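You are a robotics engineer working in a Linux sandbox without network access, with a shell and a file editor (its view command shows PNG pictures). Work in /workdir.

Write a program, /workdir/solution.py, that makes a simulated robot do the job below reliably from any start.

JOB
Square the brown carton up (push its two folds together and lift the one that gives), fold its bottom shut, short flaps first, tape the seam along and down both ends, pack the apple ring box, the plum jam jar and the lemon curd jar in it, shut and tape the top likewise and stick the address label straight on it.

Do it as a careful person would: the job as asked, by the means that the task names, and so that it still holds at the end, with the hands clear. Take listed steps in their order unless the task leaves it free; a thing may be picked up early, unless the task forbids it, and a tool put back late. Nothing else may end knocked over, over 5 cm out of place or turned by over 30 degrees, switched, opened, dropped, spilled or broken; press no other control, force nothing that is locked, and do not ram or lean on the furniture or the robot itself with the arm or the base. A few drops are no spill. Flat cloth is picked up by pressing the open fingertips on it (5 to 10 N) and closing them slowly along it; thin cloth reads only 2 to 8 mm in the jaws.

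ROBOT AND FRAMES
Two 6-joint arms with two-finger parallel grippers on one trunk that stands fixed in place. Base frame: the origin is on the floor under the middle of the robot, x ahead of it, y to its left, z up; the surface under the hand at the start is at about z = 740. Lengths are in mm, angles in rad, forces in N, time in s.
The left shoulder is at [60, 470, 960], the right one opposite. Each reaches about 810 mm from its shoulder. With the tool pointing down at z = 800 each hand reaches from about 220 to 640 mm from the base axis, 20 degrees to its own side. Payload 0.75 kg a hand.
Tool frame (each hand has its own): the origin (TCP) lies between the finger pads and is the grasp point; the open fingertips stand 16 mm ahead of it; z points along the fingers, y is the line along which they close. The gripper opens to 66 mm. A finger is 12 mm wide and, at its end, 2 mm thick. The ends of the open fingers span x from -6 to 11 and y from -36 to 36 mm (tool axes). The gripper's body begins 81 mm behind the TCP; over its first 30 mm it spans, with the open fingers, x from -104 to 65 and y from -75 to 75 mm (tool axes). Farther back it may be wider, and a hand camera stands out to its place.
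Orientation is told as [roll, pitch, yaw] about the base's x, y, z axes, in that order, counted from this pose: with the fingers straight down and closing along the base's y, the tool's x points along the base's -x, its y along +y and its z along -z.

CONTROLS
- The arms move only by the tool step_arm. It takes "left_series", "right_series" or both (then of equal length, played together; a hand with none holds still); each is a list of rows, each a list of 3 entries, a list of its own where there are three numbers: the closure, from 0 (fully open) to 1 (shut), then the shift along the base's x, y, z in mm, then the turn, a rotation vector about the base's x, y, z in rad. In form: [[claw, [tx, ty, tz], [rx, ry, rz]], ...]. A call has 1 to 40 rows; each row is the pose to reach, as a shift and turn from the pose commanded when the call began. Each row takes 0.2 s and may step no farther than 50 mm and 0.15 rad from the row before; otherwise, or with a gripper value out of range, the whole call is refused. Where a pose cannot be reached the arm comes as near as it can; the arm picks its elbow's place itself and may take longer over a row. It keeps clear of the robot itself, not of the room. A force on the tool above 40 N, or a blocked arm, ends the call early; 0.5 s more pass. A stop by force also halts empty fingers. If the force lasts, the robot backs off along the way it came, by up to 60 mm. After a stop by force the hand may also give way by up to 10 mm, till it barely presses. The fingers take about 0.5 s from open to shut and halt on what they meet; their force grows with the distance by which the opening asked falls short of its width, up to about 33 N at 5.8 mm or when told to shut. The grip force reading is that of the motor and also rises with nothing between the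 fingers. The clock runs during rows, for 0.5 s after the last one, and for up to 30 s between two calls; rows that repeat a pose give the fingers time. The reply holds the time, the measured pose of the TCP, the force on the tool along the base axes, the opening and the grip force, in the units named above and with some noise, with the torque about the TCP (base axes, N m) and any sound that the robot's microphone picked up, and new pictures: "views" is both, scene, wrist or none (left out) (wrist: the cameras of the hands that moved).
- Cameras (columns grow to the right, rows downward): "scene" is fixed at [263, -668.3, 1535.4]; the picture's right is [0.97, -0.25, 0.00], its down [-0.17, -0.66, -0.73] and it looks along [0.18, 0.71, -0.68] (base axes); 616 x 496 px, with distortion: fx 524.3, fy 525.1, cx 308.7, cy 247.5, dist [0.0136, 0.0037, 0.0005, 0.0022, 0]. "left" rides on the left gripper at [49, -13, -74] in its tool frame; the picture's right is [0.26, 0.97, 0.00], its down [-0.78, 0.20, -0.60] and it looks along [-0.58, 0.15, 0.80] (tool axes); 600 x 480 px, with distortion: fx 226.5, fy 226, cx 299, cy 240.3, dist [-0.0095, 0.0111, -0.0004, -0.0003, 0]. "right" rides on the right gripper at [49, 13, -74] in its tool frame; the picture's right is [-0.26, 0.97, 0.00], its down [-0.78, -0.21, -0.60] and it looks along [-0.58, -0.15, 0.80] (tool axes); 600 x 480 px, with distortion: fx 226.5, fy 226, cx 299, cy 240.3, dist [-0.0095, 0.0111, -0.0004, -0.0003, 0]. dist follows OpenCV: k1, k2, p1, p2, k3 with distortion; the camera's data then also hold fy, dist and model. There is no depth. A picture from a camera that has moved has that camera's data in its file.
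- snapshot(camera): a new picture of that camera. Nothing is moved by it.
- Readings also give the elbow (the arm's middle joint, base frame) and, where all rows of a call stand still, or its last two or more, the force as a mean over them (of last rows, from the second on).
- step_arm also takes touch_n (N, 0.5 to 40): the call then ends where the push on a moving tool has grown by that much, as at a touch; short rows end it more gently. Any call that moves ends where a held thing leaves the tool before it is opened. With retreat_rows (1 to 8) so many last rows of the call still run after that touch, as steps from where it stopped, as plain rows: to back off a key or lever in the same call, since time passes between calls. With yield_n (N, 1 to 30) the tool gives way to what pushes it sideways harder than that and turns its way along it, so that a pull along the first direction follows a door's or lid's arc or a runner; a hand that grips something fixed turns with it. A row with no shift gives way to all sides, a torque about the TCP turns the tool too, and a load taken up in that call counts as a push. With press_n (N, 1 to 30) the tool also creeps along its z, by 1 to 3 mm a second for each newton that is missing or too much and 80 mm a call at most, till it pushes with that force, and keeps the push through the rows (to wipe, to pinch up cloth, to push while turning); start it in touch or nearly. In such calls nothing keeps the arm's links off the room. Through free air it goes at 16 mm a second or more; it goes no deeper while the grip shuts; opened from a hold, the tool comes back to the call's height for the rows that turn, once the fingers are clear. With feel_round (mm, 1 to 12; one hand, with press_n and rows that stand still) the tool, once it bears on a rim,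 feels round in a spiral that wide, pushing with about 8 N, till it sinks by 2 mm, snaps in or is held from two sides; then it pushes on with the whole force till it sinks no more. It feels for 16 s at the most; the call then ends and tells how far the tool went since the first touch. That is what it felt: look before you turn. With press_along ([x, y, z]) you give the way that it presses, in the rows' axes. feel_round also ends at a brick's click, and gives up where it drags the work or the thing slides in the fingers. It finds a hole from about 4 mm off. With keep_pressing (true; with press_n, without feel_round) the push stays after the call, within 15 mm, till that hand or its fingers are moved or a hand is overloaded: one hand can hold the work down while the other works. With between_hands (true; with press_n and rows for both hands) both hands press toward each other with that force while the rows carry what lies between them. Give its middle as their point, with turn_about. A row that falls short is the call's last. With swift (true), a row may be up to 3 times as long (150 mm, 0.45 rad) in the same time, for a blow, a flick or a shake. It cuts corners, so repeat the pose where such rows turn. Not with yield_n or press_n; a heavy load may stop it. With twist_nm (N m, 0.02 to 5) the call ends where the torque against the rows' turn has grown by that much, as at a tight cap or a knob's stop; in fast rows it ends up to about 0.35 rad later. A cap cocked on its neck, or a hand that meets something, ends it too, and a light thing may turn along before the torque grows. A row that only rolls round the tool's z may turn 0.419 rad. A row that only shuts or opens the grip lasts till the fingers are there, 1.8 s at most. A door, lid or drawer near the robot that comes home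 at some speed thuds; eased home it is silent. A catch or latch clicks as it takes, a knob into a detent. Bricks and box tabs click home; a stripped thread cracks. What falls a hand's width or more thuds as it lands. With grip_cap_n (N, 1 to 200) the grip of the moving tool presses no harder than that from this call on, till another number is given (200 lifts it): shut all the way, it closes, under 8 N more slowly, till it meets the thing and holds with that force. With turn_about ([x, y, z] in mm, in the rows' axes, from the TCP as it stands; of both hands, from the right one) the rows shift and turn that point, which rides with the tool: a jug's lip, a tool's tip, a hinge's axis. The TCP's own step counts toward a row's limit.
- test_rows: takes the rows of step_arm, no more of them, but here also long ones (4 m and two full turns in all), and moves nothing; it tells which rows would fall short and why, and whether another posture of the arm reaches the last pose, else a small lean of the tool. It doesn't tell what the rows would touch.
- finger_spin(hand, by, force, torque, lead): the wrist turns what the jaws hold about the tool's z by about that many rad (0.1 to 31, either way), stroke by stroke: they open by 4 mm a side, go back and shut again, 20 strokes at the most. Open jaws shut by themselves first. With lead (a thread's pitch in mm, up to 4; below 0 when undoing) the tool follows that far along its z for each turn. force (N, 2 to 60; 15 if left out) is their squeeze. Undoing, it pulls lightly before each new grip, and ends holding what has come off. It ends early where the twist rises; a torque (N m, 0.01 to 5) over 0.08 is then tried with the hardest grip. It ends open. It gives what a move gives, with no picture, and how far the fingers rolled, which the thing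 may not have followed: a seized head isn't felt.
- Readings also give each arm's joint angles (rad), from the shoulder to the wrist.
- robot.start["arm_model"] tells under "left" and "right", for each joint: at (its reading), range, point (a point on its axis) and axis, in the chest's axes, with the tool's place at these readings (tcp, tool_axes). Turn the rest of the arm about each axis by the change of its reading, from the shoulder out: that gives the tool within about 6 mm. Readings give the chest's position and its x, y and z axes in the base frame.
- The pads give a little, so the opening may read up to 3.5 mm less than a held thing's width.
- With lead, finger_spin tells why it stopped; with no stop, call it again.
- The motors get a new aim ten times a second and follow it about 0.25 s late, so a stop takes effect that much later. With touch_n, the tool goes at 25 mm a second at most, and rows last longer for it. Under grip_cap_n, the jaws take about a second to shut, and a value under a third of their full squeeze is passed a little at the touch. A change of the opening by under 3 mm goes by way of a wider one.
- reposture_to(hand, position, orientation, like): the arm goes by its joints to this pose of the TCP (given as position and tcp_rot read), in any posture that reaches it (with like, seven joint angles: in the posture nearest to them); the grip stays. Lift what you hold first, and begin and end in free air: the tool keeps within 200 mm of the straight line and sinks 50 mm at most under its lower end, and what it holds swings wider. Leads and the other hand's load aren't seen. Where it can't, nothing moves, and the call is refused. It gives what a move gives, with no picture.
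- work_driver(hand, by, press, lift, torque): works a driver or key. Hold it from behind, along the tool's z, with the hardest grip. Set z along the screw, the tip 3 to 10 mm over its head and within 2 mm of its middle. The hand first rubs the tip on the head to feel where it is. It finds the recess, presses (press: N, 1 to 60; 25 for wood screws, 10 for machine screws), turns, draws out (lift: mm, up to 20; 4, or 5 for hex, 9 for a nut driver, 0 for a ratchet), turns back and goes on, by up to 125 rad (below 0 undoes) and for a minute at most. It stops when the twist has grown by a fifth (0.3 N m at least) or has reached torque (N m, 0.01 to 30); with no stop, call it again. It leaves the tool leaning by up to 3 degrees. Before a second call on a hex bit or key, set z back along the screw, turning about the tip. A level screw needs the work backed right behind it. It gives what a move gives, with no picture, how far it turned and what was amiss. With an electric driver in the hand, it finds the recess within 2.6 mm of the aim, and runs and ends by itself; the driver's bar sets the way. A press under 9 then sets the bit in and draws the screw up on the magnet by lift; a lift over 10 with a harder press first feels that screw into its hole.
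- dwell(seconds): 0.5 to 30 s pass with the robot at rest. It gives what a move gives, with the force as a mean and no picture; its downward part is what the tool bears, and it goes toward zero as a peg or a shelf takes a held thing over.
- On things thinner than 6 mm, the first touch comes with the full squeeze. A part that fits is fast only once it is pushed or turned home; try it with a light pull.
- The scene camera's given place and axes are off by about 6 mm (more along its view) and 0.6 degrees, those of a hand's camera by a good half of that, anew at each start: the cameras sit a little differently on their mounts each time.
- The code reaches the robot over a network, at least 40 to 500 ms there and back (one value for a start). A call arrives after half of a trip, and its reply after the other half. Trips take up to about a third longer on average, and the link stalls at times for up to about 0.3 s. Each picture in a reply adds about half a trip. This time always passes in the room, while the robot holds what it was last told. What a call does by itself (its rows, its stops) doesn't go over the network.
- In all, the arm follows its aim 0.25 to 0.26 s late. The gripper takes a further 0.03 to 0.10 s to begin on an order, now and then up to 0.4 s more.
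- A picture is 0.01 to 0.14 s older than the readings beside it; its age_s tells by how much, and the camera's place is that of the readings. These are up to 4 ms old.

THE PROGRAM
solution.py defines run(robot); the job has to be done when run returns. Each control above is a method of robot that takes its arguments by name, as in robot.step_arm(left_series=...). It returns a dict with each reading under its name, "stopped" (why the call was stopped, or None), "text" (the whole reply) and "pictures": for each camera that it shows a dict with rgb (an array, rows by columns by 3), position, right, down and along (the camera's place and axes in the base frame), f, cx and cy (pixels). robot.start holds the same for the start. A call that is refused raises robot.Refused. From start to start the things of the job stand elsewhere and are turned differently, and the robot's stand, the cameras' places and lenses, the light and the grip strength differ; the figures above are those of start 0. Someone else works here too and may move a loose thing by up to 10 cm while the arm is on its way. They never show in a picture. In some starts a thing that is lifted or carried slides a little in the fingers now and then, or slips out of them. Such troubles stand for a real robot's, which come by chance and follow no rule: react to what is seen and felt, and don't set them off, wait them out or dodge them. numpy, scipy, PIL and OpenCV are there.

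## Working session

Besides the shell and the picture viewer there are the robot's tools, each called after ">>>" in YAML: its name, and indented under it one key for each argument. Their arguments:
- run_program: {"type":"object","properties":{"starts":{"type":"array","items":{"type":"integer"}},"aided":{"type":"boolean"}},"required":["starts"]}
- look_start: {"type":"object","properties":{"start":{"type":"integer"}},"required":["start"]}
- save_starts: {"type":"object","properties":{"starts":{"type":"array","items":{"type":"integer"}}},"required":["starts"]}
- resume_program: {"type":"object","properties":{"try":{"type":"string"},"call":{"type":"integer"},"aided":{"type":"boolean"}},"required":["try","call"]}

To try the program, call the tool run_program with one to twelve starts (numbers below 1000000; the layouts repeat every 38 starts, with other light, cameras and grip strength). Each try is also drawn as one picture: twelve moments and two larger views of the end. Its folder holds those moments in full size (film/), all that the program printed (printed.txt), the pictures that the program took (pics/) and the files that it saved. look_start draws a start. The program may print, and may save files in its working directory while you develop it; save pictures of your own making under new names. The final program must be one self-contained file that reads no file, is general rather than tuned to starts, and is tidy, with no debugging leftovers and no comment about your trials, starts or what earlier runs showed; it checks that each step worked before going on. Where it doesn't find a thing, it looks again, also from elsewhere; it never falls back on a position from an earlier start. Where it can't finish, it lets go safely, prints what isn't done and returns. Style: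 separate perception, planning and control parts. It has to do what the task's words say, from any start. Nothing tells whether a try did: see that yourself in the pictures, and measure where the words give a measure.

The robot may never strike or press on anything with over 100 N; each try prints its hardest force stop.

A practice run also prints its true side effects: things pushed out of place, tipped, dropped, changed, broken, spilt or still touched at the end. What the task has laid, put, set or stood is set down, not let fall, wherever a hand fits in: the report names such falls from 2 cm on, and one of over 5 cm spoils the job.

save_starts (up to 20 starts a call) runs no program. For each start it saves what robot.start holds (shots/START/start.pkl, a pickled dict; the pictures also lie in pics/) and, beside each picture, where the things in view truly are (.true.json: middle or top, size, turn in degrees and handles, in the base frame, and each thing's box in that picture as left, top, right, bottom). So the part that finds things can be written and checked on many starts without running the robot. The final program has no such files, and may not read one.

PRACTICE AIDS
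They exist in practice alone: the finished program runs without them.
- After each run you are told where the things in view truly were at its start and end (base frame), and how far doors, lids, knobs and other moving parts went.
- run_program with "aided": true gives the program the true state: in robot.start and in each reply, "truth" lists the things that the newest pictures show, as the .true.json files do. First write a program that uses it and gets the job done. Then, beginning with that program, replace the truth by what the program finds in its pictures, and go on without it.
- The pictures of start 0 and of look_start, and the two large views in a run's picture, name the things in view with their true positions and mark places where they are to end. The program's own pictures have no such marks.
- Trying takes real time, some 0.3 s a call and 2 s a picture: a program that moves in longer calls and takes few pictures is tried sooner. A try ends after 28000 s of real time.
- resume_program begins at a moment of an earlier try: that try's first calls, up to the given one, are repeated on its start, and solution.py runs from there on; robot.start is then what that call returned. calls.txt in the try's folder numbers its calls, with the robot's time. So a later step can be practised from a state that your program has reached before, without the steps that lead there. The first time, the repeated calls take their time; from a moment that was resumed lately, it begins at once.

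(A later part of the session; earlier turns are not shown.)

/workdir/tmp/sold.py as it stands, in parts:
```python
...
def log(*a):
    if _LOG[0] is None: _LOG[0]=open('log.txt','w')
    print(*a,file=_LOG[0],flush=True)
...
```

>>> run_program:
  starts: [115,117,119,123,124,125,126,135,136,139,141,143]
  aided: true

```text
start 115: the program ran to its end; ended at 1458 s after 755 calls; force stops 0; side effects: none; picture: runs/081_start115/film.png
truly, at the start (base frame, mm): brown carton middle [386.0, -99.0, 744.0], turned -94.0 degrees; apple ring box middle [561.0, 125.0, 771.0], turned 14.0 degrees; brown carton inside top [344.0, -97.0, 825.0], turned -94.0 degrees; plum jam jar middle [293.0, 258.0, 775.0], turned 118.0 degrees; lemon curd jar middle [355.0, 160.0, 775.0], turned -49.0 degrees; address label middle [497.0, 257.0, 815.0], turned -89.0 degrees; brown carton left bottom flap middle [303.0, -69.0, 750.0], turned to 0.0 degrees (shut 90.0, open 0.0); brown carton front bottom flap middle [297.0, -94.0, 744.0], turned to 0.0 degrees (shut 90.0, open 0.0); brown carton left wall middle [387.0, -74.0, 750.0], turned to 2.0 degrees (shut 90.0, open 0.0); brown carton back bottom flap middle [287.0, -253.0, 753.0], turned to 0.0 degrees (shut 90.0, open 0.0); brown carton back wall middle [376.0, -259.0, 753.0], turned to 178.0 degrees (shut 90.0, open 0.0); brown carton left top flap middle [472.0, -79.0, 750.0], turned to 0.0 degrees (shut 90.0, open 0.0); brown carton front top flap middle [475.0, -105.0, 744.0], turned to 0.0 degrees (shut 90.0, open 0.0); brown carton back top flap middle [464.0, -264.0, 753.0], turned to 0.0 degrees (shut 90.0, open 0.0); label feeder middle [523.0, 258.0, 777.0], turned -89.0 degrees
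truly, at the end (base frame, mm): brown carton middle [475.0, 15.0, 792.0], turned -31.0 degrees; address label middle [457.0, -21.0, 842.0], turned -121.0 degrees; brown carton back top flap middle [417.0, -93.0, 840.0], turned to 89.8 degrees (shut 90.0, open 0.0); brown carton back wall middle [396.0, -128.0, 792.0], turned to 91.6 degrees (shut 90.0, open 0.0); brown carton left top flap middle [379.0, -22.0, 836.0], turned to 89.9 degrees (shut 90.0, open 0.0); brown carton left wall middle [344.0, -2.0, 792.0], turned to 88.4 degrees (shut 90.0, open 0.0); brown carton front top flap middle [455.0, -20.0, 840.0], turned to 90.2 degrees (shut 90.0, open 0.0)
truly, parts that move: brown carton left bottom flap turns from 90 (shut) to 0 (open) degrees: 0 at the start, 0 to 113.6 on the way, 89.7 at the end; brown carton front bottom flap turns from 90 (shut) to 0 (open) degrees: 0 at the start, -0.7 to 90.3 on the way, 90 at the end; brown carton left wall turns from 90 (shut) to 0 (open) degrees: 2 at the start, 2 to 135 on the way, 88.4 at the end; brown carton back bottom flap turns from 90 (shut) to 0 (open) degrees: 0 at the start, -4.1 to 90.3 on the way, 90 at the end; brown carton back wall turns from 90 (shut) to 0 (open) degrees: 178 at the start, 45 to 178 on the way, 91.6 at the end; brown carton left top flap turns from 90 (shut) to 0 (open) degrees: 0 at the start, 0 to 106.5 on the way, 89.9 at the end; brown carton front top flap turns from 90 (shut) to 0 (open) degrees: 0 at the start, -1.1 to 90.3 on the way, 90.2 at the end; brown carton back top flap turns from 90 (shut) to 0 (open) degrees: 0 at the start, -1.2 to 90.3 on the way, 89.8 at the end
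done

start 117: the program ran to its end; ended at 1598 s after 727 calls; force stops 0; side effects: none; picture: runs/081_start117/film.png
truly, at the start (base frame, mm): brown carton middle [410.0, -145.0, 744.0], turned -77.0 degrees; apple ring box middle [453.0, 57.0, 771.0], turned 2.0 degrees; brown carton inside top [369.0, -154.0, 825.0], turned -77.0 degrees; plum jam jar middle [325.0, 125.0, 775.0], turned 28.0 degrees; lemon curd jar middle [421.0, 177.0, 775.0], turned -145.0 degrees; address label middle [546.0, 197.0, 815.0], turned -96.0 degrees; brown carton left bottom flap middle [321.0, -139.0, 750.0], turned to 0.0 degrees (shut 90.0, open 0.0); brown carton front bottom flap middle [323.0, -164.0, 744.0], turned to 0.0 degrees (shut 90.0, open 0.0); brown carton left wall middle [404.0, -120.0, 750.0], turned to 2.0 degrees (shut 90.0, open 0.0); brown carton left top flap middle [487.0, -101.0, 750.0], turned to 0.0 degrees (shut 90.0, open 0.0); brown carton front top flap middle [497.0, -125.0, 744.0], turned to 0.0 degrees (shut 90.0, open 0.0); brown carton back bottom flap middle [359.0, -320.0, 753.0], turned to 0.0 degrees (shut 90.0, open 0.0); brown carton back wall middle [445.0, -301.0, 753.0], turned to 178.0 degrees (shut 90.0, open 0.0); label feeder middle [572.0, 194.0, 777.0], turned -96.0 degrees; brown carton back top flap middle [532.0, -281.0, 753.0], turned to 0.0 degrees (shut 90.0, open 0.0)
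truly, at the end (base frame, mm): brown carton middle [475.0, 21.0, 792.0], turned -29.0 degrees; address label middle [458.0, -14.0, 842.0], turned -119.0 degrees; brown carton back top flap middle [421.0, -90.0, 840.0], turned to 89.7 degrees (shut 90.0, open 0.0); brown carton back wall middle [401.0, -125.0, 792.0], turned to 92.4 degrees (shut 90.0, open 0.0); brown carton left wall middle [345.0, 0.0, 792.0], turned to 87.6 degrees (shut 90.0, open 0.0); brown carton left top flap middle [381.0, -18.0, 836.0], turned to 89.9 degrees (shut 90.0, open 0.0); brown carton front top flap middle [455.0, -15.0, 840.0], turned to 90.2 degrees (shut 90.0, open 0.0); brown carton right top flap middle [495.0, -86.0, 836.0], turned to 89.9 degrees (shut 90.0, open 0.0)
truly, parts that move: brown carton left bottom flap turns from 90 (shut) to 0 (open) degrees: 0 at the start, 0 to 112.4 on the way, 89.7 at the end; brown carton front bottom flap turns from 90 (shut) to 0 (open) degrees: 0 at the start, -0.7 to 90.3 on the way, 90 at the end; brown carton left wall turns from 90 (shut) to 0 (open) degrees: 2 at the start, 2 to 135 on the way, 87.6 at the end; brown carton left top flap turns from 90 (shut) to 0 (open) degrees: 0 at the start, 0 to 106.9 on the way, 89.9 at the end; brown carton front top flap turns from 90 (shut) to 0 (open) degrees: 0 at the start, 0 to 90.3 on the way, 90.2 at the end; brown carton back bottom flap turns from 90 (shut) to 0 (open) degrees: 0 at the start, -2.2 to 90.3 on the way, 90 at the end; brown carton back wall turns from 90 (shut) to 0 (open) degrees: 178 at the start, 45 to 178 on the way, 92.4 at the end; brown carton back top flap turns from 90 (shut) to 0 (open) degrees: 0 at the start, -1.4 to 90.3 on the way, 89.7 at the end
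done

start 119: the program ran to its end; ended at 1132 s after 603 calls; force stops 0; side effects: none; picture: runs/081_start119/film.png
truly, at the start (base frame, mm): brown carton middle [371.0, -62.0, 744.0], turned -96.0 degrees; apple ring box middle [516.0, 166.0, 771.0], turned -14.0 degrees; brown carton inside top [330.0, -58.0, 825.0], turned -96.0 degrees; plum jam jar middle [309.0, 331.0, 775.0], turned 65.0 degrees; lemon curd jar middle [417.0, 265.0, 775.0], turned 127.0 degrees; address label middle [591.0, 298.0, 815.0], turned -96.0 degrees; brown carton left wall middle [374.0, -37.0, 750.0], turned to 2.0 degrees (shut 90.0, open 0.0); brown carton left bottom flap middle [290.0, -28.0, 750.0], turned to 0.0 degrees (shut 90.0, open 0.0); brown carton front bottom flap middle [283.0, -53.0, 744.0], turned to 0.0 degrees (shut 90.0, open 0.0); brown carton left top flap middle [459.0, -47.0, 750.0], turned to 0.0 degrees (shut 90.0, open 0.0); brown carton front top flap middle [460.0, -72.0, 744.0], turned to 0.0 degrees (shut 90.0, open 0.0); brown carton back wall middle [354.0, -221.0, 753.0], turned to 178.0 degrees (shut 90.0, open 0.0); brown carton back bottom flap middle [266.0, -212.0, 753.0], turned to 0.0 degrees (shut 90.0, open 0.0); label feeder middle [617.0, 295.0, 777.0], turned -96.0 degrees; brown carton back top flap middle [442.0, -231.0, 753.0], turned to 0.0 degrees (shut 90.0, open 0.0); leaflet middle [734.0, -66.0, 873.0], turned -91.0 degrees
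truly, at the end (base frame, mm): brown carton middle [396.0, -63.0, 792.0], turned 0.0 degrees; apple ring box middle [357.0, -134.0, 780.0], turned -89.0 degrees; plum jam jar middle [401.0, 352.0, 767.0], turned 123.0 degrees; lemon curd jar middle [443.0, -110.0, 784.0], turned 86.0 degrees; address label middle [591.0, 298.0, 815.0], turned -96.0 degrees; brown carton left top flap middle [292.0, -145.0, 877.0], turned to 0.1 degrees (shut 90.0, open 0.0); brown carton back top flap middle [402.0, -226.0, 881.0], turned to 1.0 degrees (shut 90.0, open 0.0); brown carton left wall middle [292.0, -145.0, 792.0], turned to 87.6 degrees (shut 90.0, open 0.0); brown carton front top flap middle [396.0, -63.0, 881.0], turned to 0.6 degrees (shut 90.0, open 0.0); brown carton back wall middle [402.0, -227.0, 793.0], turned to 92.4 degrees (shut 90.0, open 0.0); brown carton left bottom flap middle [333.0, -144.0, 748.0], turned to 89.7 degrees (shut 90.0, open 0.0); brown carton back bottom flap middle [402.0, -186.0, 744.0], turned to 89.7 degrees (shut 90.0, open 0.0); brown carton right top flap middle [506.0, -144.0, 877.0], turned to 0.2 degrees (shut 90.0, open 0.0); brown carton right bottom flap middle [465.0, -147.0, 748.0], turned to 89.7 degrees (shut 90.0, open 0.0); brown carton right wall middle [506.0, -145.0, 792.0], turned to 87.6 degrees (shut 90.0, open 0.0)
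truly, parts that move: brown carton left wall turns from 90 (shut) to 0 (open) degrees: 2 at the start, 2 to 135 on the way, 87.6 at the end; brown carton left bottom flap turns from 90 (shut) to 0 (open) degrees: 0 at the start, 0 to 111 on the way, 89.7 at the end; brown carton front bottom flap turns from 90 (shut) to 0 (open) degrees: 0 at the start, -0.1 to 90.3 on the way, 90 at the end; brown carton left top flap turns from 90 (shut) to 0 (open) degrees: 0 at the start, 0 to 0.1 on the way, 0.1 at the end; brown carton front top flap turns from 90 (shut) to 0 (open) degrees: 0 at the start, -1 to 8.9 on the way, 0.6 at the end; brown carton back wall turns from 90 (shut) to 0 (open) degrees: 178 at the start, 45 to 178 on the way, 92.4 at the end; brown carton back bottom flap turns from 90 (shut) to 0 (open) degrees: 0 at the start, -3 to 90.3 on the way, 89.7 at the end; brown carton back top flap turns from 90 (shut) to 0 (open) degrees: 0 at the start, -1.7 to 3.2 on the way, 1 at the end
FAIL 8 #600 the plum jam jar is not to be seen pack_goods:1912/move:1889/transfer:1833/reach_for:1819/look_again:1765/search:1753/require:1655

start 123: the program ran to its end; ended at 1623 s after 819 calls; force stops 0; side effects: none; picture: runs/081_start123/film.png
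truly, at the start (base frame, mm): brown carton middle [417.0, -84.0, 744.0], turned -101.0 degrees; apple ring box middle [557.0, 87.0, 772.0], turned 116.0 degrees; brown carton inside top [376.0, -76.0, 825.0], turned -101.0 degrees; plum jam jar middle [413.0, 192.0, 775.0], turned -169.0 degrees; lemon curd jar middle [307.0, 194.0, 775.0], turned 69.0 degrees; address label middle [536.0, 234.0, 815.0], turned -96.0 degrees; brown carton left bottom flap middle [339.0, -43.0, 750.0], turned to 0.0 degrees (shut 90.0, open 0.0); brown carton front bottom flap middle [330.0, -67.0, 744.0], turned to 0.0 degrees (shut 90.0, open 0.0); brown carton back bottom flap middle [300.0, -224.0, 753.0], turned to 0.0 degrees (shut 90.0, open 0.0); brown carton left wall middle [422.0, -60.0, 750.0], turned to 2.0 degrees (shut 90.0, open 0.0); label feeder middle [562.0, 231.0, 777.0], turned -96.0 degrees; brown carton back wall middle [387.0, -241.0, 753.0], turned to 178.0 degrees (shut 90.0, open 0.0); brown carton left top flap middle [506.0, -76.0, 750.0], turned to 0.0 degrees (shut 90.0, open 0.0); brown carton front top flap middle [505.0, -101.0, 744.0], turned to 0.0 degrees (shut 90.0, open 0.0); brown carton back top flap middle [474.0, -258.0, 753.0], turned to 0.0 degrees (shut 90.0, open 0.0)
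truly, at the end (base frame, mm): brown carton middle [475.0, 16.0, 792.0], turned -31.0 degrees; address label middle [456.0, -19.0, 842.0], turned -121.0 degrees; brown carton back top flap middle [417.0, -92.0, 840.0], turned to 89.9 degrees (shut 90.0, open 0.0); brown carton back wall middle [396.0, -127.0, 792.0], turned to 92.4 degrees (shut 90.0, open 0.0); brown carton left top flap middle [379.0, -20.0, 836.0], turned to 89.9 degrees (shut 90.0, open 0.0); brown carton left wall middle [344.0, 0.0, 792.0], turned to 87.6 degrees (shut 90.0, open 0.0); brown carton front top flap middle [454.0, -19.0, 840.0], turned to 90.2 degrees (shut 90.0, open 0.0)
truly, parts that move: brown carton left bottom flap turns from 90 (shut) to 0 (open) degrees: 0 at the start, 0 to 112.6 on the way, 89.7 at the end; brown carton front bottom flap turns from 90 (shut) to 0 (open) degrees: 0 at the start, 0 to 90.3 on the way, 90 at the end; brown carton back bottom flap turns from 90 (shut) to 0 (open) degrees: 0 at the start, -0.1 to 90.3 on the way, 90 at the end; brown carton left wall turns from 90 (shut) to 0 (open) degrees: 2 at the start, 2 to 135 on the way, 87.6 at the end; brown carton back wall turns from 90 (shut) to 0 (open) degrees: 178 at the start, 45 to 178 on the way, 92.4 at the end; brown carton left top flap turns from 90 (shut) to 0 (open) degrees: 0 at the start, 0 to 106.7 on the way, 89.9 at the end; brown carton front top flap turns from 90 (shut) to 0 (open) degrees: 0 at the start, -1.1 to 90.3 on the way, 90.2 at the end; brown carton back top flap turns from 90 (shut) to 0 (open) degrees: 0 at the start, -0.8 to 90.3 on the way, 89.9 at the end
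done

start 124: the program ran to its end; ended at 1527 s after 727 calls; force stops 0; side effects: none; picture: runs/081_start124/film.png
truly, at the start (base frame, mm): brown carton middle [379.0, -35.0, 744.0], turned -100.0 degrees; apple ring box middle [358.0, 375.0, 771.0], turned -63.0 degrees; brown carton inside top [338.0, -28.0, 825.0], turned -100.0 degrees; plum jam jar middle [333.0, 234.0, 775.0], turned -9.0 degrees; lemon curd jar middle [422.0, 258.0, 775.0], turned 123.0 degrees; address label middle [595.0, 229.0, 815.0], turned -103.0 degrees; brown carton left wall middle [384.0, -10.0, 750.0], turned to 2.0 degrees (shut 90.0, open 0.0); brown carton left bottom flap middle [300.0, 4.0, 750.0], turned to 0.0 degrees (shut 90.0, open 0.0); brown carton front bottom flap middle [292.0, -21.0, 744.0], turned to 0.0 degrees (shut 90.0, open 0.0); brown carton back wall middle [353.0, -193.0, 753.0], turned to 178.0 degrees (shut 90.0, open 0.0); brown carton left top flap middle [467.0, -25.0, 750.0], turned to 0.0 degrees (shut 90.0, open 0.0); brown carton back bottom flap middle [265.0, -178.0, 753.0], turned to 0.0 degrees (shut 90.0, open 0.0); brown carton front top flap middle [467.0, -50.0, 744.0], turned to 0.0 degrees (shut 90.0, open 0.0); brown carton back top flap middle [441.0, -208.0, 753.0], turned to 0.0 degrees (shut 90.0, open 0.0); label feeder middle [620.0, 223.0, 777.0], turned -103.0 degrees; blue tape gun middle [457.0, -442.0, 769.0], turned 9.0 degrees
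truly, at the end (base frame, mm): brown carton middle [477.0, 15.0, 792.0], turned -31.0 degrees; address label middle [455.0, -23.0, 842.0], turned -121.0 degrees; brown carton back top flap middle [419.0, -93.0, 840.0], turned to 89.8 degrees (shut 90.0, open 0.0); brown carton back wall middle [398.0, -128.0, 792.0], turned to 92.4 degrees (shut 90.0, open 0.0); brown carton left top flap middle [382.0, -21.0, 836.0], turned to 89.9 degrees (shut 90.0, open 0.0); brown carton left wall middle [346.0, -1.0, 792.0], turned to 87.6 degrees (shut 90.0, open 0.0); brown carton front top flap middle [456.0, -20.0, 840.0], turned to 90.2 degrees (shut 90.0, open 0.0); brown carton right top flap middle [493.0, -92.0, 836.0], turned to 89.9 degrees (shut 90.0, open 0.0)
truly, parts that move: brown carton left wall turns from 90 (shut) to 0 (open) degrees: 2 at the start, 2 to 135 on the way, 87.6 at the end; brown carton left bottom flap turns from 90 (shut) to 0 (open) degrees: 0 at the start, 0 to 110.4 on the way, 89.7 at the end; brown carton front bottom flap turns from 90 (shut) to 0 (open) degrees: 0 at the start, -0.3 to 90.3 on the way, 90 at the end; brown carton back wall turns from 90 (shut) to 0 (open) degrees: 178 at the start, 45 to 178 on the way, 92.4 at the end; brown carton left top flap turns from 90 (shut) to 0 (open) degrees: 0 at the start, 0 to 106.5 on the way, 89.9 at the end; brown carton back bottom flap turns from 90 (shut) to 0 (open) degrees: 0 at the start, -4.3 to 90.3 on the way, 90 at the end; brown carton front top flap turns from 90 (shut) to 0 (open) degrees: 0 at the start, -0.9 to 90.3 on the way, 90.2 at the end; brown carton back top flap turns from 90 (shut) to 0 (open) degrees: 0 at the start, -1.1 to 90.3 on the way, 89.8 at the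 end
done

start 125: the program ran to its end; ended at 1429 s after 792 calls; force stops 0; side effects: none; picture: runs/081_start125/film.png
truly, at the start (base frame, mm): brown carton middle [404.0, -132.0, 744.0], turned -78.0 degrees; apple ring box middle [394.0, 123.0, 771.0], turned 89.0 degrees; brown carton inside top [362.0, -141.0, 825.0], turned -78.0 degrees; plum jam jar middle [486.0, 209.0, 775.0], turned -48.0 degrees; lemon curd jar middle [324.0, 212.0, 775.0], turned 2.0 degrees; address label middle [632.0, 125.0, 815.0], turned -57.0 degrees; brown carton left bottom flap middle [315.0, -125.0, 750.0], turned to 0.0 degrees (shut 90.0, open 0.0); brown carton front bottom flap middle [317.0, -150.0, 744.0], turned to 0.0 degrees (shut 90.0, open 0.0); brown carton left wall middle [398.0, -107.0, 750.0], turned to 2.0 degrees (shut 90.0, open 0.0); brown carton left top flap middle [482.0, -90.0, 750.0], turned to 0.0 degrees (shut 90.0, open 0.0); brown carton front top flap middle [491.0, -114.0, 744.0], turned to 0.0 degrees (shut 90.0, open 0.0); brown carton back bottom flap middle [350.0, -307.0, 753.0], turned to 0.0 degrees (shut 90.0, open 0.0); brown carton back wall middle [437.0, -288.0, 753.0], turned to 178.0 degrees (shut 90.0, open 0.0); brown carton back top flap middle [524.0, -270.0, 753.0], turned to 0.0 degrees (shut 90.0, open 0.0)
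truly, at the end (base frame, mm): brown carton middle [468.0, 24.0, 792.0], turned -30.0 degrees; address label middle [450.0, -10.0, 842.0], turned -119.0 degrees; brown carton back top flap middle [411.0, -85.0, 840.0], turned to 89.8 degrees (shut 90.0, open 0.0); brown carton left wall middle [337.0, 6.0, 792.0], turned to 88.1 degrees (shut 90.0, open 0.0); brown carton left top flap middle [373.0, -14.0, 836.0], turned to 89.9 degrees (shut 90.0, open 0.0); brown carton back wall middle [391.0, -120.0, 792.0], turned to 91.9 degrees (shut 90.0, open 0.0); brown carton front top flap middle [448.0, -11.0, 840.0], turned to 90.2 degrees (shut 90.0, open 0.0); brown carton right top flap middle [486.0, -82.0, 836.0], turned to 89.9 degrees (shut 90.0, open 0.0)
truly, parts that move: brown carton left bottom flap turns from 90 (shut) to 0 (open) degrees: 0 at the start, 0 to 115 on the way, 89.7 at the end; brown carton front bottom flap turns from 90 (shut) to 0 (open) degrees: 0 at the start, -0.3 to 90.3 on the way, 90 at the end; brown carton left wall turns from 90 (shut) to 0 (open) degrees: 2 at the start, 2 to 135 on the way, 88.1 at the end; brown carton left top flap turns from 90 (shut) to 0 (open) degrees: 0 at the start, 0 to 104.3 on the way, 89.9 at the end; brown carton front top flap turns from 90 (shut) to 0 (open) degrees: 0 at the start, -1.8 to 90.3 on the way, 90.2 at the end; brown carton back bottom flap turns from 90 (shut) to 0 (open) degrees: 0 at the start, -2.2 to 90.3 on the way, 90 at the end; brown carton back wall turns from 90 (shut) to 0 (open) degrees: 178 at the start, 45 to 178 on the way, 91.9 at the end; brown carton back top flap turns from 90 (shut) to 0 (open) degrees: 0 at the start, -1.7 to 90.3 on the way, 89.8 at the end
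done

start 126: the program ran to its end; ended at 1741 s after 893 calls; force stops 0; side effects: none; picture: runs/081_start126/film.png
truly, at the start (base frame, mm): brown carton middle [404.0, -164.0, 744.0], turned -90.0 degrees; apple ring box middle [468.0, 92.0, 771.0], turned -93.0 degrees; brown carton inside top [362.0, -164.0, 825.0], turned -90.0 degrees; plum jam jar middle [384.0, 46.0, 775.0], turned 112.0 degrees; lemon curd jar middle [364.0, 158.0, 775.0], turned 61.0 degrees; address label middle [615.0, 121.0, 815.0], turned -88.0 degrees; brown carton left bottom flap middle [319.0, -139.0, 750.0], turned to 0.0 degrees (shut 90.0, open 0.0); brown carton front bottom flap middle [315.0, -164.0, 744.0], turned to 0.0 degrees (shut 90.0, open 0.0); brown carton left wall middle [404.0, -139.0, 750.0], turned to 2.0 degrees (shut 90.0, open 0.0); brown carton back bottom flap middle [314.0, -324.0, 753.0], turned to 0.0 degrees (shut 90.0, open 0.0); brown carton back wall middle [403.0, -324.0, 753.0], turned to 178.0 degrees (shut 90.0, open 0.0); brown carton right bottom flap middle [318.0, -349.0, 747.0], turned to -0.0 degrees (shut 90.0, open 0.0); brown carton left top flap middle [489.0, -140.0, 750.0], turned to 0.0 degrees (shut 90.0, open 0.0); brown carton front top flap middle [493.0, -165.0, 744.0], turned to 0.0 degrees (shut 90.0, open 0.0); brown carton right wall middle [403.0, -350.0, 747.0], turned to 2.0 degrees (shut 90.0, open 0.0); brown carton back top flap middle [492.0, -325.0, 753.0], turned to 0.0 degrees (shut 90.0, open 0.0)
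truly, at the end (base frame, mm): brown carton middle [468.0, 20.0, 792.0], turned -29.0 degrees; address label middle [452.0, -17.0, 842.0], turned -119.0 degrees; brown carton back top flap middle [414.0, -91.0, 840.0], turned to 89.9 degrees (shut 90.0, open 0.0); brown carton back wall middle [394.0, -127.0, 792.0], turned to 92.3 degrees (shut 90.0, open 0.0); brown carton left top flap middle [374.0, -20.0, 836.0], turned to 89.9 degrees (shut 90.0, open 0.0); brown carton left wall middle [337.0, -2.0, 792.0], turned to 87.7 degrees (shut 90.0, open 0.0); brown carton front top flap middle [448.0, -16.0, 840.0], turned to 90.2 degrees (shut 90.0, open 0.0); brown carton right top flap middle [488.0, -87.0, 836.0], turned to 89.9 degrees (shut 90.0, open 0.0)
truly, parts that move: brown carton left bottom flap turns from 90 (shut) to 0 (open) degrees: 0 at the start, 0 to 114 on the way, 89.7 at the end; brown carton front bottom flap turns from 90 (shut) to 0 (open) degrees: 0 at the start, -1.4 to 90.3 on the way, 90 at the end; brown carton left wall turns from 90 (shut) to 0 (open) degrees: 2 at the start, 2 to 135 on the way, 87.7 at the end; brown carton back bottom flap turns from 90 (shut) to 0 (open) degrees: 0 at the start, -4.1 to 90.3 on the way, 90 at the end; brown carton back wall turns from 90 (shut) to 0 (open) degrees: 178 at the start, 45 to 178 on the way, 92.3 at the end; brown carton right bottom flap turns from 90 (shut) to 0 (open) degrees: -0 at the start, -0 to 133.7 on the way, 89.7 at the end; brown carton left top flap turns from 90 (shut) to 0 (open) degrees: 0 at the start, 0 to 103.6 on the way, 89.9 at the end; brown carton front top flap turns from 90 (shut) to 0 (open) degrees: 0 at the start, -19.6 to 90.3 on the way, 90.2 at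 the end
done

start 135: the program ran to its end; ended at 1450 s after 727 calls; force stops 0; side effects: none; picture: runs/081_start135/film.png
truly, at the start (base frame, mm): brown carton middle [417.0, -70.0, 744.0], turned -91.0 degrees; apple ring box middle [512.0, 133.0, 771.0], turned 178.0 degrees; brown carton inside top [375.0, -69.0, 825.0], turned -91.0 degrees; plum jam jar middle [339.0, 157.0, 775.0], turned 158.0 degrees; lemon curd jar middle [360.0, 254.0, 775.0], turned 26.0 degrees; address label middle [473.0, 246.0, 815.0], turned -83.0 degrees; brown carton left bottom flap middle [333.0, -44.0, 750.0], turned to 0.0 degrees (shut 90.0, open 0.0); brown carton front bottom flap middle [328.0, -69.0, 744.0], turned to 0.0 degrees (shut 90.0, open 0.0); brown carton left wall middle [418.0, -45.0, 750.0], turned to 2.0 degrees (shut 90.0, open 0.0); brown carton back bottom flap middle [327.0, -229.0, 753.0], turned to 0.0 degrees (shut 90.0, open 0.0); brown carton left top flap middle [502.0, -45.0, 750.0], turned to 0.0 degrees (shut 90.0, open 0.0); brown carton back wall middle [416.0, -230.0, 753.0], turned to 178.0 degrees (shut 90.0, open 0.0); brown carton front top flap middle [506.0, -70.0, 744.0], turned to 0.0 degrees (shut 90.0, open 0.0); brown carton right bottom flap middle [331.0, -254.0, 747.0], turned to -0.0 degrees (shut 90.0, open 0.0); brown carton back top flap middle [505.0, -230.0, 753.0], turned to 0.0 degrees (shut 90.0, open 0.0); label feeder middle [499.0, 249.0, 777.0], turned -83.0 degrees
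truly, at the end (base frame, mm): brown carton middle [473.0, 15.0, 792.0], turned -30.0 degrees; address label middle [459.0, -21.0, 842.0], turned -119.0 degrees; brown carton back top flap middle [416.0, -94.0, 840.0], turned to 89.7 degrees (shut 90.0, open 0.0); brown carton back wall middle [395.0, -129.0, 792.0], turned to 91.6 degrees (shut 90.0, open 0.0); brown carton left top flap middle [377.0, -23.0, 836.0], turned to 89.9 degrees (shut 90.0, open 0.0); brown carton left wall middle [341.0, -4.0, 792.0], turned to 88.4 degrees (shut 90.0, open 0.0); brown carton front top flap middle [453.0, -20.0, 840.0], turned to 90.2 degrees (shut 90.0, open 0.0)
truly, parts that move: brown carton left bottom flap turns from 90 (shut) to 0 (open) degrees: 0 at the start, 0 to 112.1 on the way, 89.7 at the end; brown carton front bottom flap turns from 90 (shut) to 0 (open) degrees: 0 at the start, -0.2 to 90.3 on the way, 90 at the end; brown carton left wall turns from 90 (shut) to 0 (open) degrees: 2 at the start, 2 to 135 on the way, 88.4 at the end; brown carton back bottom flap turns from 90 (shut) to 0 (open) degrees: 0 at the start, -3 to 90.3 on the way, 90 at the end; brown carton left top flap turns from 90 (shut) to 0 (open) degrees: 0 at the start, 0 to 106.6 on the way, 89.9 at the end; brown carton back wall turns from 90 (shut) to 0 (open) degrees: 178 at the start, 45 to 178 on the way, 91.6 at the end; brown carton front top flap turns from 90 (shut) to 0 (open) degrees: 0 at the start, -1.1 to 90.3 on the way, 90.2 at the end; brown carton right bottom flap turns from 90 (shut) to 0 (open) degrees: -0 at the start, -0 to 112.3 on the way, 89.7 at the end
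done

start 136: the program ran to its end; ended at 1036 s after 557 calls; force stops 0; side effects: pc carton front bottom is still touched; pc gun is still touched; picture: runs/081_start136/film.png
truly, at the start (base frame, mm): brown carton middle [455.0, -49.0, 744.0], turned -80.0 degrees; apple ring box middle [452.0, 211.0, 771.0], turned 8.0 degrees; brown carton inside top [414.0, -57.0, 825.0], turned -80.0 degrees; plum jam jar middle [360.0, 126.0, 775.0], turned -72.0 degrees; lemon curd jar middle [303.0, 273.0, 775.0], turned -140.0 degrees; address label middle [618.0, 238.0, 815.0], turned -98.0 degrees; brown carton left bottom flap middle [367.0, -40.0, 750.0], turned to 0.0 degrees (shut 90.0, open 0.0); brown carton front bottom flap middle [368.0, -65.0, 744.0], turned to 0.0 degrees (shut 90.0, open 0.0); brown carton left wall middle [450.0, -24.0, 750.0], turned to 2.0 degrees (shut 90.0, open 0.0); brown carton back bottom flap middle [397.0, -222.0, 753.0], turned to 0.0 degrees (shut 90.0, open 0.0); brown carton right bottom flap middle [405.0, -246.0, 747.0], turned to -0.0 degrees (shut 90.0, open 0.0); brown carton left top flap middle [534.0, -9.0, 750.0], turned to 0.0 degrees (shut 90.0, open 0.0); brown carton back wall middle [484.0, -206.0, 753.0], turned to 178.0 degrees (shut 90.0, open 0.0); brown carton front top flap middle [542.0, -33.0, 744.0], turned to 0.0 degrees (shut 90.0, open 0.0); brown carton right wall middle [489.0, -231.0, 747.0], turned to 2.0 degrees (shut 90.0, open 0.0); brown carton back top flap middle [572.0, -190.0, 753.0], turned to 0.0 degrees (shut 90.0, open 0.0)
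truly, at the end (base frame, mm): brown carton middle [378.0, -9.0, 859.0], turned 142.0 degrees; apple ring box middle [452.0, 211.0, 771.0], turned 8.0 degrees; brown carton inside top [327.0, -70.0, 905.0], turned 142.0 degrees; plum jam jar middle [360.0, 126.0, 775.0], turned -72.0 degrees; lemon curd jar middle [303.0, 273.0, 775.0], turned -140.0 degrees; address label middle [618.0, 238.0, 815.0], turned -98.0 degrees; brown carton front bottom flap middle [352.0, -37.0, 909.0], turned to 90.3 degrees (shut 90.0, open 0.0); brown carton left bottom flap middle [377.0, -107.0, 911.0], turned to 90.0 degrees (shut 90.0, open 0.0); blue tape gun middle [504.0, -89.0, 1059.0], turned -15.0 degrees; brown carton back bottom flap middle [296.0, -98.0, 915.0], turned to 86.7 degrees (shut 90.0, open 0.0); brown carton left wall middle [409.0, -137.0, 870.0], turned to 87.6 degrees (shut 90.0, open 0.0); brown carton right bottom flap middle [271.0, -28.0, 903.0], turned to 90.0 degrees (shut 90.0, open 0.0); brown carton back wall middle [272.0, -134.0, 867.0], turned to 92.4 degrees (shut 90.0, open 0.0); brown carton right wall middle [240.0, -6.0, 856.0], turned to 87.6 degrees (shut 90.0, open 0.0); brown carton left top flap middle [414.0, -147.0, 786.0], turned to -6.5 degrees (shut 90.0, open 0.0); brown carton back top flap middle [274.0, -141.0, 779.0], turned to 0.4 degrees (shut 90.0, open 0.0)
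truly, parts that move: brown carton left bottom flap turns from 90 (shut) to 0 (open) degrees: 0 at the start, 0 to 111.3 on the way, 90 at the end; brown carton front bottom flap turns from 90 (shut) to 0 (open) degrees: 0 at the start, 0 to 90.3 on the way, 90.3 at the end; brown carton left wall turns from 90 (shut) to 0 (open) degrees: 2 at the start, 2 to 135 on the way, 87.6 at the end; brown carton back bottom flap turns from 90 (shut) to 0 (open) degrees: 0 at the start, -3.7 to 90.3 on the way, 86.7 at the end; brown carton right bottom flap turns from 90 (shut) to 0 (open) degrees: -0 at the start, -0 to 109 on the way, 90 at the end; brown carton left top flap turns from 90 (shut) to 0 (open) degrees: 0 at the start, -7.1 to 1.3 on the way, -6.5 at the end; brown carton back wall turns from 90 (shut) to 0 (open) degrees: 178 at the start, 45 to 178 on the way, 92.4 at the end; brown carton front top flap turns from 90 (shut) to 0 (open) degrees: 0 at the start, -3.1 to 32.9 on the way, 32.9 at the end
FAIL 5 #554 the right hand cannot get to [ 518.  -76. 1168.] tape:2298/run_tape:2431/roll_to:2390/go:1432/go:2659/go:1518

start 139: the program ran to its end; ended at 1758 s after 855 calls; force stops 0; side effects: none; picture: runs/081_start139/film.png
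truly, at the start (base frame, mm): brown carton middle [463.0, -105.0, 744.0], turned -76.0 degrees; apple ring box middle [615.0, 114.0, 771.0], turned 1.0 degrees; brown carton inside top [422.0, -115.0, 825.0], turned -76.0 degrees; plum jam jar middle [410.0, 206.0, 775.0], turned -168.0 degrees; lemon curd jar middle [447.0, 131.0, 775.0], turned -93.0 degrees; address label middle [567.0, 233.0, 815.0], turned -86.0 degrees; brown carton left bottom flap middle [375.0, -101.0, 750.0], turned to 0.0 degrees (shut 90.0, open 0.0); brown carton front bottom flap middle [377.0, -126.0, 744.0], turned to 0.0 degrees (shut 90.0, open 0.0); brown carton left wall middle [457.0, -80.0, 750.0], turned to 2.0 degrees (shut 90.0, open 0.0); brown carton back bottom flap middle [416.0, -281.0, 753.0], turned to 0.0 degrees (shut 90.0, open 0.0); brown carton back wall middle [502.0, -260.0, 753.0], turned to 178.0 degrees (shut 90.0, open 0.0); brown carton left top flap middle [539.0, -60.0, 750.0], turned to 0.0 degrees (shut 90.0, open 0.0); brown carton front top flap middle [549.0, -83.0, 744.0], turned to 0.0 degrees (shut 90.0, open 0.0); brown carton back top flap middle [588.0, -238.0, 753.0], turned to 0.0 degrees (shut 90.0, open 0.0); label feeder middle [593.0, 235.0, 777.0], turned -86.0 degrees; blue tape gun middle [507.0, -490.0, 769.0], turned 17.0 degrees
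truly, at the end (base frame, mm): brown carton middle [470.0, 14.0, 792.0], turned -32.0 degrees; address label middle [450.0, -23.0, 842.0], turned -122.0 degrees; brown carton back top flap middle [410.0, -94.0, 840.0], turned to 89.7 degrees (shut 90.0, open 0.0); brown carton back wall middle [389.0, -129.0, 792.0], turned to 92.4 degrees (shut 90.0, open 0.0); brown carton left top flap middle [374.0, -21.0, 836.0], turned to 89.9 degrees (shut 90.0, open 0.0); brown carton left wall middle [338.0, -1.0, 792.0], turned to 87.6 degrees (shut 90.0, open 0.0); brown carton front top flap middle [448.0, -21.0, 840.0], turned to 90.2 degrees (shut 90.0, open 0.0); brown carton right top flap middle [485.0, -94.0, 836.0], turned to 89.9 degrees (shut 90.0, open 0.0); brown carton right wall middle [520.0, -114.0, 792.0], turned to 87.6 degrees (shut 90.0, open 0.0)
truly, parts that move: brown carton left bottom flap turns from 90 (shut) to 0 (open) degrees: 0 at the start, 0 to 112.3 on the way, 89.7 at the end; brown carton front bottom flap turns from 90 (shut) to 0 (open) degrees: 0 at the start, -0.6 to 90.3 on the way, 90 at the end; brown carton left wall turns from 90 (shut) to 0 (open) degrees: 2 at the start, 2 to 135 on the way, 87.6 at the end; brown carton back bottom flap turns from 90 (shut) to 0 (open) degrees: 0 at the start, -2.4 to 90.3 on the way, 90 at the end; brown carton back wall turns from 90 (shut) to 0 (open) degrees: 178 at the start, 45 to 178 on the way, 92.4 at the end; brown carton left top flap turns from 90 (shut) to 0 (open) degrees: 0 at the start, -0.4 to 106.2 on the way, 89.9 at the end; brown carton front top flap turns from 90 (shut) to 0 (open) degrees: 0 at the start, -20.1 to 90.3 on the way, 90.2 at the end; brown carton back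 top flap turns from 90 (shut) to 0 (open) degrees: 0 at the start, -17.4 to 90.3 on the way, 89.7 at the end
done

start 141: the program ran to its end; ended at 1381 s after 772 calls; force stops 0; side effects: none; picture: runs/081_start141/film.png
truly, at the start (base frame, mm): brown carton middle [379.0, -32.0, 744.0], turned -92.0 degrees; apple ring box middle [394.0, 198.0, 771.0], turned 144.0 degrees; brown carton inside top [337.0, -31.0, 825.0], turned -92.0 degrees; plum jam jar middle [451.0, 325.0, 775.0], turned 122.0 degrees; lemon curd jar middle [309.0, 315.0, 775.0], turned 37.0 degrees; address label middle [604.0, 286.0, 815.0], turned -86.0 degrees; brown carton left wall middle [380.0, -7.0, 750.0], turned to 2.0 degrees (shut 90.0, open 0.0); brown carton left bottom flap middle [295.0, -4.0, 750.0], turned to 0.0 degrees (shut 90.0, open 0.0); brown carton front bottom flap middle [290.0, -29.0, 744.0], turned to 0.0 degrees (shut 90.0, open 0.0); brown carton left top flap middle [465.0, -9.0, 750.0], turned to 0.0 degrees (shut 90.0, open 0.0); brown carton front top flap middle [468.0, -35.0, 744.0], turned to 0.0 degrees (shut 90.0, open 0.0); brown carton back wall middle [374.0, -192.0, 753.0], turned to 178.0 degrees (shut 90.0, open 0.0); brown carton back bottom flap middle [285.0, -189.0, 753.0], turned to 0.0 degrees (shut 90.0, open 0.0); brown carton back top flap middle [463.0, -194.0, 753.0], turned to 0.0 degrees (shut 90.0, open 0.0); label feeder middle [630.0, 288.0, 777.0], turned -86.0 degrees; blue tape gun middle [457.0, -430.0, 769.0], turned 20.0 degrees
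truly, at the end (base frame, mm): brown carton middle [471.0, 16.0, 792.0], turned -31.0 degrees; address label middle [451.0, -23.0, 842.0], turned -121.0 degrees; brown carton back top flap middle [414.0, -93.0, 840.0], turned to 89.8 degrees (shut 90.0, open 0.0); brown carton back wall middle [393.0, -128.0, 792.0], turned to 92.4 degrees (shut 90.0, open 0.0); brown carton left top flap middle [376.0, -21.0, 836.0], turned to 89.9 degrees (shut 90.0, open 0.0); brown carton left wall middle [340.0, -1.0, 792.0], turned to 87.6 degrees (shut 90.0, open 0.0); brown carton front top flap middle [450.0, -19.0, 840.0], turned to 90.2 degrees (shut 90.0, open 0.0)
truly, parts that move: brown carton left wall turns from 90 (shut) to 0 (open) degrees: 2 at the start, 2 to 135 on the way, 87.6 at the end; brown carton left bottom flap turns from 90 (shut) to 0 (open) degrees: 0 at the start, 0 to 113.5 on the way, 89.7 at the end; brown carton front bottom flap turns from 90 (shut) to 0 (open) degrees: 0 at the start, -1.1 to 90.3 on the way, 90 at the end; brown carton left top flap turns from 90 (shut) to 0 (open) degrees: 0 at the start, 0 to 106.3 on the way, 89.9 at the end; brown carton front top flap turns from 90 (shut) to 0 (open) degrees: 0 at the start, -1.7 to 90.3 on the way, 90.2 at the end; brown carton back wall turns from 90 (shut) to 0 (open) degrees: 178 at the start, 45 to 178 on the way, 92.4 at the end; brown carton back bottom flap turns from 90 (shut) to 0 (open) degrees: 0 at the start, -2.7 to 90.3 on the way, 90 at the end; brown carton back top flap turns from 90 (shut) to 0 (open) degrees: 0 at the start, -0.8 to 90.3 on the way, 89.8 at the end
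done

start 143: the program ran to its end; ended at 1650 s after 796 calls; force stops 0; side effects: none; picture: runs/081_start143/film.png
truly, at the start (base frame, mm): brown carton middle [422.0, -117.0, 744.0], turned -90.0 degrees; apple ring box middle [322.0, 160.0, 771.0], turned 161.0 degrees; brown carton inside top [380.0, -117.0, 825.0], turned -90.0 degrees; plum jam jar middle [492.0, 54.0, 775.0], turned 152.0 degrees; lemon curd jar middle [596.0, 71.0, 775.0], turned 121.0 degrees; address label middle [532.0, 188.0, 815.0], turned -90.0 degrees; brown carton left bottom flap middle [337.0, -92.0, 750.0], turned to 0.0 degrees (shut 90.0, open 0.0); brown carton front bottom flap middle [333.0, -117.0, 744.0], turned to 0.0 degrees (shut 90.0, open 0.0); brown carton left wall middle [422.0, -92.0, 750.0], turned to 2.0 degrees (shut 90.0, open 0.0); brown carton back bottom flap middle [333.0, -277.0, 753.0], turned to 0.0 degrees (shut 90.0, open 0.0); label feeder middle [558.0, 188.0, 777.0], turned -90.0 degrees; brown carton back wall middle [422.0, -277.0, 753.0], turned to 178.0 degrees (shut 90.0, open 0.0); brown carton right bottom flap middle [337.0, -302.0, 747.0], turned to -0.0 degrees (shut 90.0, open 0.0); brown carton left top flap middle [507.0, -92.0, 750.0], turned to 0.0 degrees (shut 90.0, open 0.0); brown carton front top flap middle [511.0, -117.0, 744.0], turned to 0.0 degrees (shut 90.0, open 0.0); brown carton right wall middle [422.0, -302.0, 747.0], turned to 2.0 degrees (shut 90.0, open 0.0)
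truly, at the end (base frame, mm): brown carton middle [474.0, 17.0, 792.0], turned -31.0 degrees; address label middle [456.0, -19.0, 842.0], turned -121.0 degrees; brown carton back top flap middle [417.0, -92.0, 840.0], turned to 89.7 degrees (shut 90.0, open 0.0); brown carton back wall middle [397.0, -127.0, 792.0], turned to 92.4 degrees (shut 90.0, open 0.0); brown carton left top flap middle [379.0, -20.0, 836.0], turned to 89.9 degrees (shut 90.0, open 0.0); brown carton left wall middle [343.0, -1.0, 792.0], turned to 87.6 degrees (shut 90.0, open 0.0); brown carton front top flap middle [453.0, -18.0, 840.0], turned to 90.2 degrees (shut 90.0, open 0.0); brown carton right top flap middle [492.0, -90.0, 836.0], turned to 89.9 degrees (shut 90.0, open 0.0)
truly, parts that move: brown carton left bottom flap turns from 90 (shut) to 0 (open) degrees: 0 at the start, 0 to 110.7 on the way, 89.7 at the end; brown carton front bottom flap turns from 90 (shut) to 0 (open) degrees: 0 at the start, 0 to 90.3 on the way, 90 at the end; brown carton left wall turns from 90 (shut) to 0 (open) degrees: 2 at the start, 2 to 135 on the way, 87.6 at the end; brown carton back bottom flap turns from 90 (shut) to 0 (open) degrees: 0 at the start, -2.4 to 90.3 on the way, 90 at the end; brown carton back wall turns from 90 (shut) to 0 (open) degrees: 178 at the start, 45 to 178 on the way, 92.4 at the end; brown carton right bottom flap turns from 90 (shut) to 0 (open) degrees: -0 at the start, -0 to 108.7 on the way, 89.7 at the end; brown carton left top flap turns from 90 (shut) to 0 (open) degrees: 0 at the start, 0 to 106.8 on the way, 89.9 at the end; brown carton front top flap turns from 90 (shut) to 0 (open) degrees: 0 at the start, -1.3 to 90.3 on the way, 90.2 at the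 end
done
```

```bash
cd /workdir; cat > tmp/keep.sh <<'EOF'
#!/bin/bash
for d in /workdir/runs/$1_start*; do n=${d##*start}; o=/workdir/data/$1/$n; mkdir -p $o; cp $d/log.txt $d/film.png $d/printed.txt $o/ 2>/dev/null; mv $d/views.pkl $o/ 2>/dev/null; for p in $(ls $d/pics/*.png | tail -3); do cp $p $o/; done; done
EOF
chmod +x tmp/keep.sh; tmp/keep.sh 081; du -sh data/081
```

```text
574M	data/081
```

```bash
cd /workdir; for d in data/081/*; do echo "$(basename $d): tapes $(grep -c '> run_tape' $d/log.txt) [$(grep '< run_tape' $d/log.txt | awk '{printf "%s ",substr($3,1,1)}')] guns $(grep -c '> take_gun' $d/log.txt) lifts $(grep -c '> lift_fold' $d/log.txt) moves $(grep -c '> move' $d/log.txt) puts $(grep -c '> put_in' $d/log.txt) spread $(grep -c '> spread' $d/log.txt) labels $(grep -c '> take_label' $d/log.txt) stops $(grep -c 'txt.*stopped' $d/log.txt) thud $(grep -c 'thud' $d/log.txt) maxft $(awk '/== 5/,/== 6/' $d/log.txt | grep -o '[fb]t=[0-9-]*' | tr -d 'fbt=-' | sort -n | tail -1)"; done; W=150 tmp/L 081_start119 '== 8' | sed 's/[lrbf]b=\(90\|89\) \?//g' | grep -B12 -A14 "txt" | head -50
```

```text
115: tapes 2 [T T ] guns 2 lifts 1 moves 4 puts 3 spread 0 labels 1 stops 0 thud 0 maxft 4
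117: tapes 2 [T T ] guns 2 lifts 1 moves 2 puts 3 spread 0 labels 1 stops 0 thud 0 maxft 6
119: tapes 1 [T ] guns 1 lifts 1 moves 12 puts 2 spread 0 labels 0 stops 1 thud 0 maxft 5
123: tapes 2 [T T ] guns 3 lifts 2 moves 4 puts 3 spread 0 labels 1 stops 2 thud 0 maxft 4
124: tapes 2 [T T ] guns 2 lifts 1 moves 3 puts 3 spread 0 labels 1 stops 0 thud 0 maxft 5
125: tapes 2 [T T ] guns 2 lifts 2 moves 3 puts 3 spread 0 labels 1 stops 0 thud 0 maxft 3
126: tapes 3 [F T T ] guns 3 lifts 2 moves 2 puts 4 spread 1 labels 1 stops 0 thud 0 maxft 11
135: tapes 2 [T T ] guns 2 lifts 1 moves 3 puts 3 spread 0 labels 1 stops 0 thud 0 maxft 5
136: tapes 6 [F F F F F ] guns 6 lifts 1 moves 0 puts 0 spread 0 labels 0 stops 0 thud 0 maxft 33
139: tapes 3 [F T T ] guns 3 lifts 1 moves 3 puts 3 spread 1 labels 1 stops 0 thud 0 maxft 21
141: tapes 2 [T T ] guns 2 lifts 1 moves 4 puts 3 spread 0 labels 1 stops 0 thud 0 maxft 3
143: tapes 2 [T T ] guns 2 lifts 1 moves 4 puts 3 spread 0 labels 1 stops 1 thud 0 maxft 6
 > centre_carton #434 t=840 30
 carton #437 24 [395 -144 -0 -3] moved [-1 1 -0] err [-3.8  0.9 -0. ] share 0.77 n 544 (3, S, O) 
 < centre_carton  [399 -145 792 0 90] 
 > move #437 t=840 
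 > transfer #437 t=840 left plum jam jar -60  
 find #441 plum jam jar [304 333 0] err [-5.2  2.1 -0. ] true [309 331 65 775 0]
 #442 reach_for:1824 l[307 326 817] m[1 -1 2] F[2 -1 1] g66 r[174 -220 1029] m[-2 1 -2] F[-0 2 -1] g66
 #443 settle:1459 l[309 326 819] m[-0 -0 -0] F[0 -1 -3] g66 r[174 -220 1029] m[-2 1 -2] F[-0 2 -0] g66
 find #445 plum jam jar [304 333 0] err [-5.2  2.4 -0. ] true [309 331 65 775 0]
 #446 transfer:1842 l[308 327 789] m[0 -1 -1] F[1 -1 2] g66 r[174 -220 1029] m[-2 1 -2] F[-1 1 -0] g66
 #447 transfer:1843 l[308 327 789] m[1 -1 -1] F[-2 -0 4] g48 r[174 -220 1029] m[-2 1 -2] F[-0 1 -0] g66
 #448 transfer:1848 l[310 325 821] m[-2 1 -3] F[2 -1 -5] g48 r[174 -220 1029] m[-2 1 -2] F[-0 1 -0] g66
 txt #449 stopped in row 10 (left hand): the held thing left the tool; the commanded pose is now the measured one
 #450 carry:1876 l[311 253 890] m[0 0 0] F[4 -2 -1] g0 r[174 -220 1029] m[-2 1 -2] F[0 -1 -1] g66
 #451 transfer:1853 l[309 254 889] m[1 -1 1] F[2 -1 -1] g66 r[174 -220 1029] m[-2 1 -2] F[-1 0 0] g66
 #452 transfer:1854 l[308 255 932] m[3 -2 -2] F[0 -0 -2] g66 r[174 -220 1029] m[-2 1 -2] F[0 -0 0] g66
 find #454 plum jam jar False err False true [364 383 135 767 90]
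 find #454 plum jam jar [371 417 -0] err [ 6.9 34.   0. ] true [364 383 135 767 90]
 < transfer False [399 -145 792 0 90] 
 < move  [399 -145 792 0 90] 
 > look_round #454 t=870
 find #460 tape gun [458 -455 28] err [-1.7  1.8  0.8] true [460 -457 27 769 0]
 find #460 address label [587 299 -6] err [-4.3  0.8 -0.1] true [591 298 -6 815 0]
 find #460 plum jam jar False err False true [364 383 135 767 90]
 find #460 plum jam jar False err False true [364 383 135 767 90]
 < look_round  [399 -145 792 0 90] 
 > centre_carton #460 t=876 30
```

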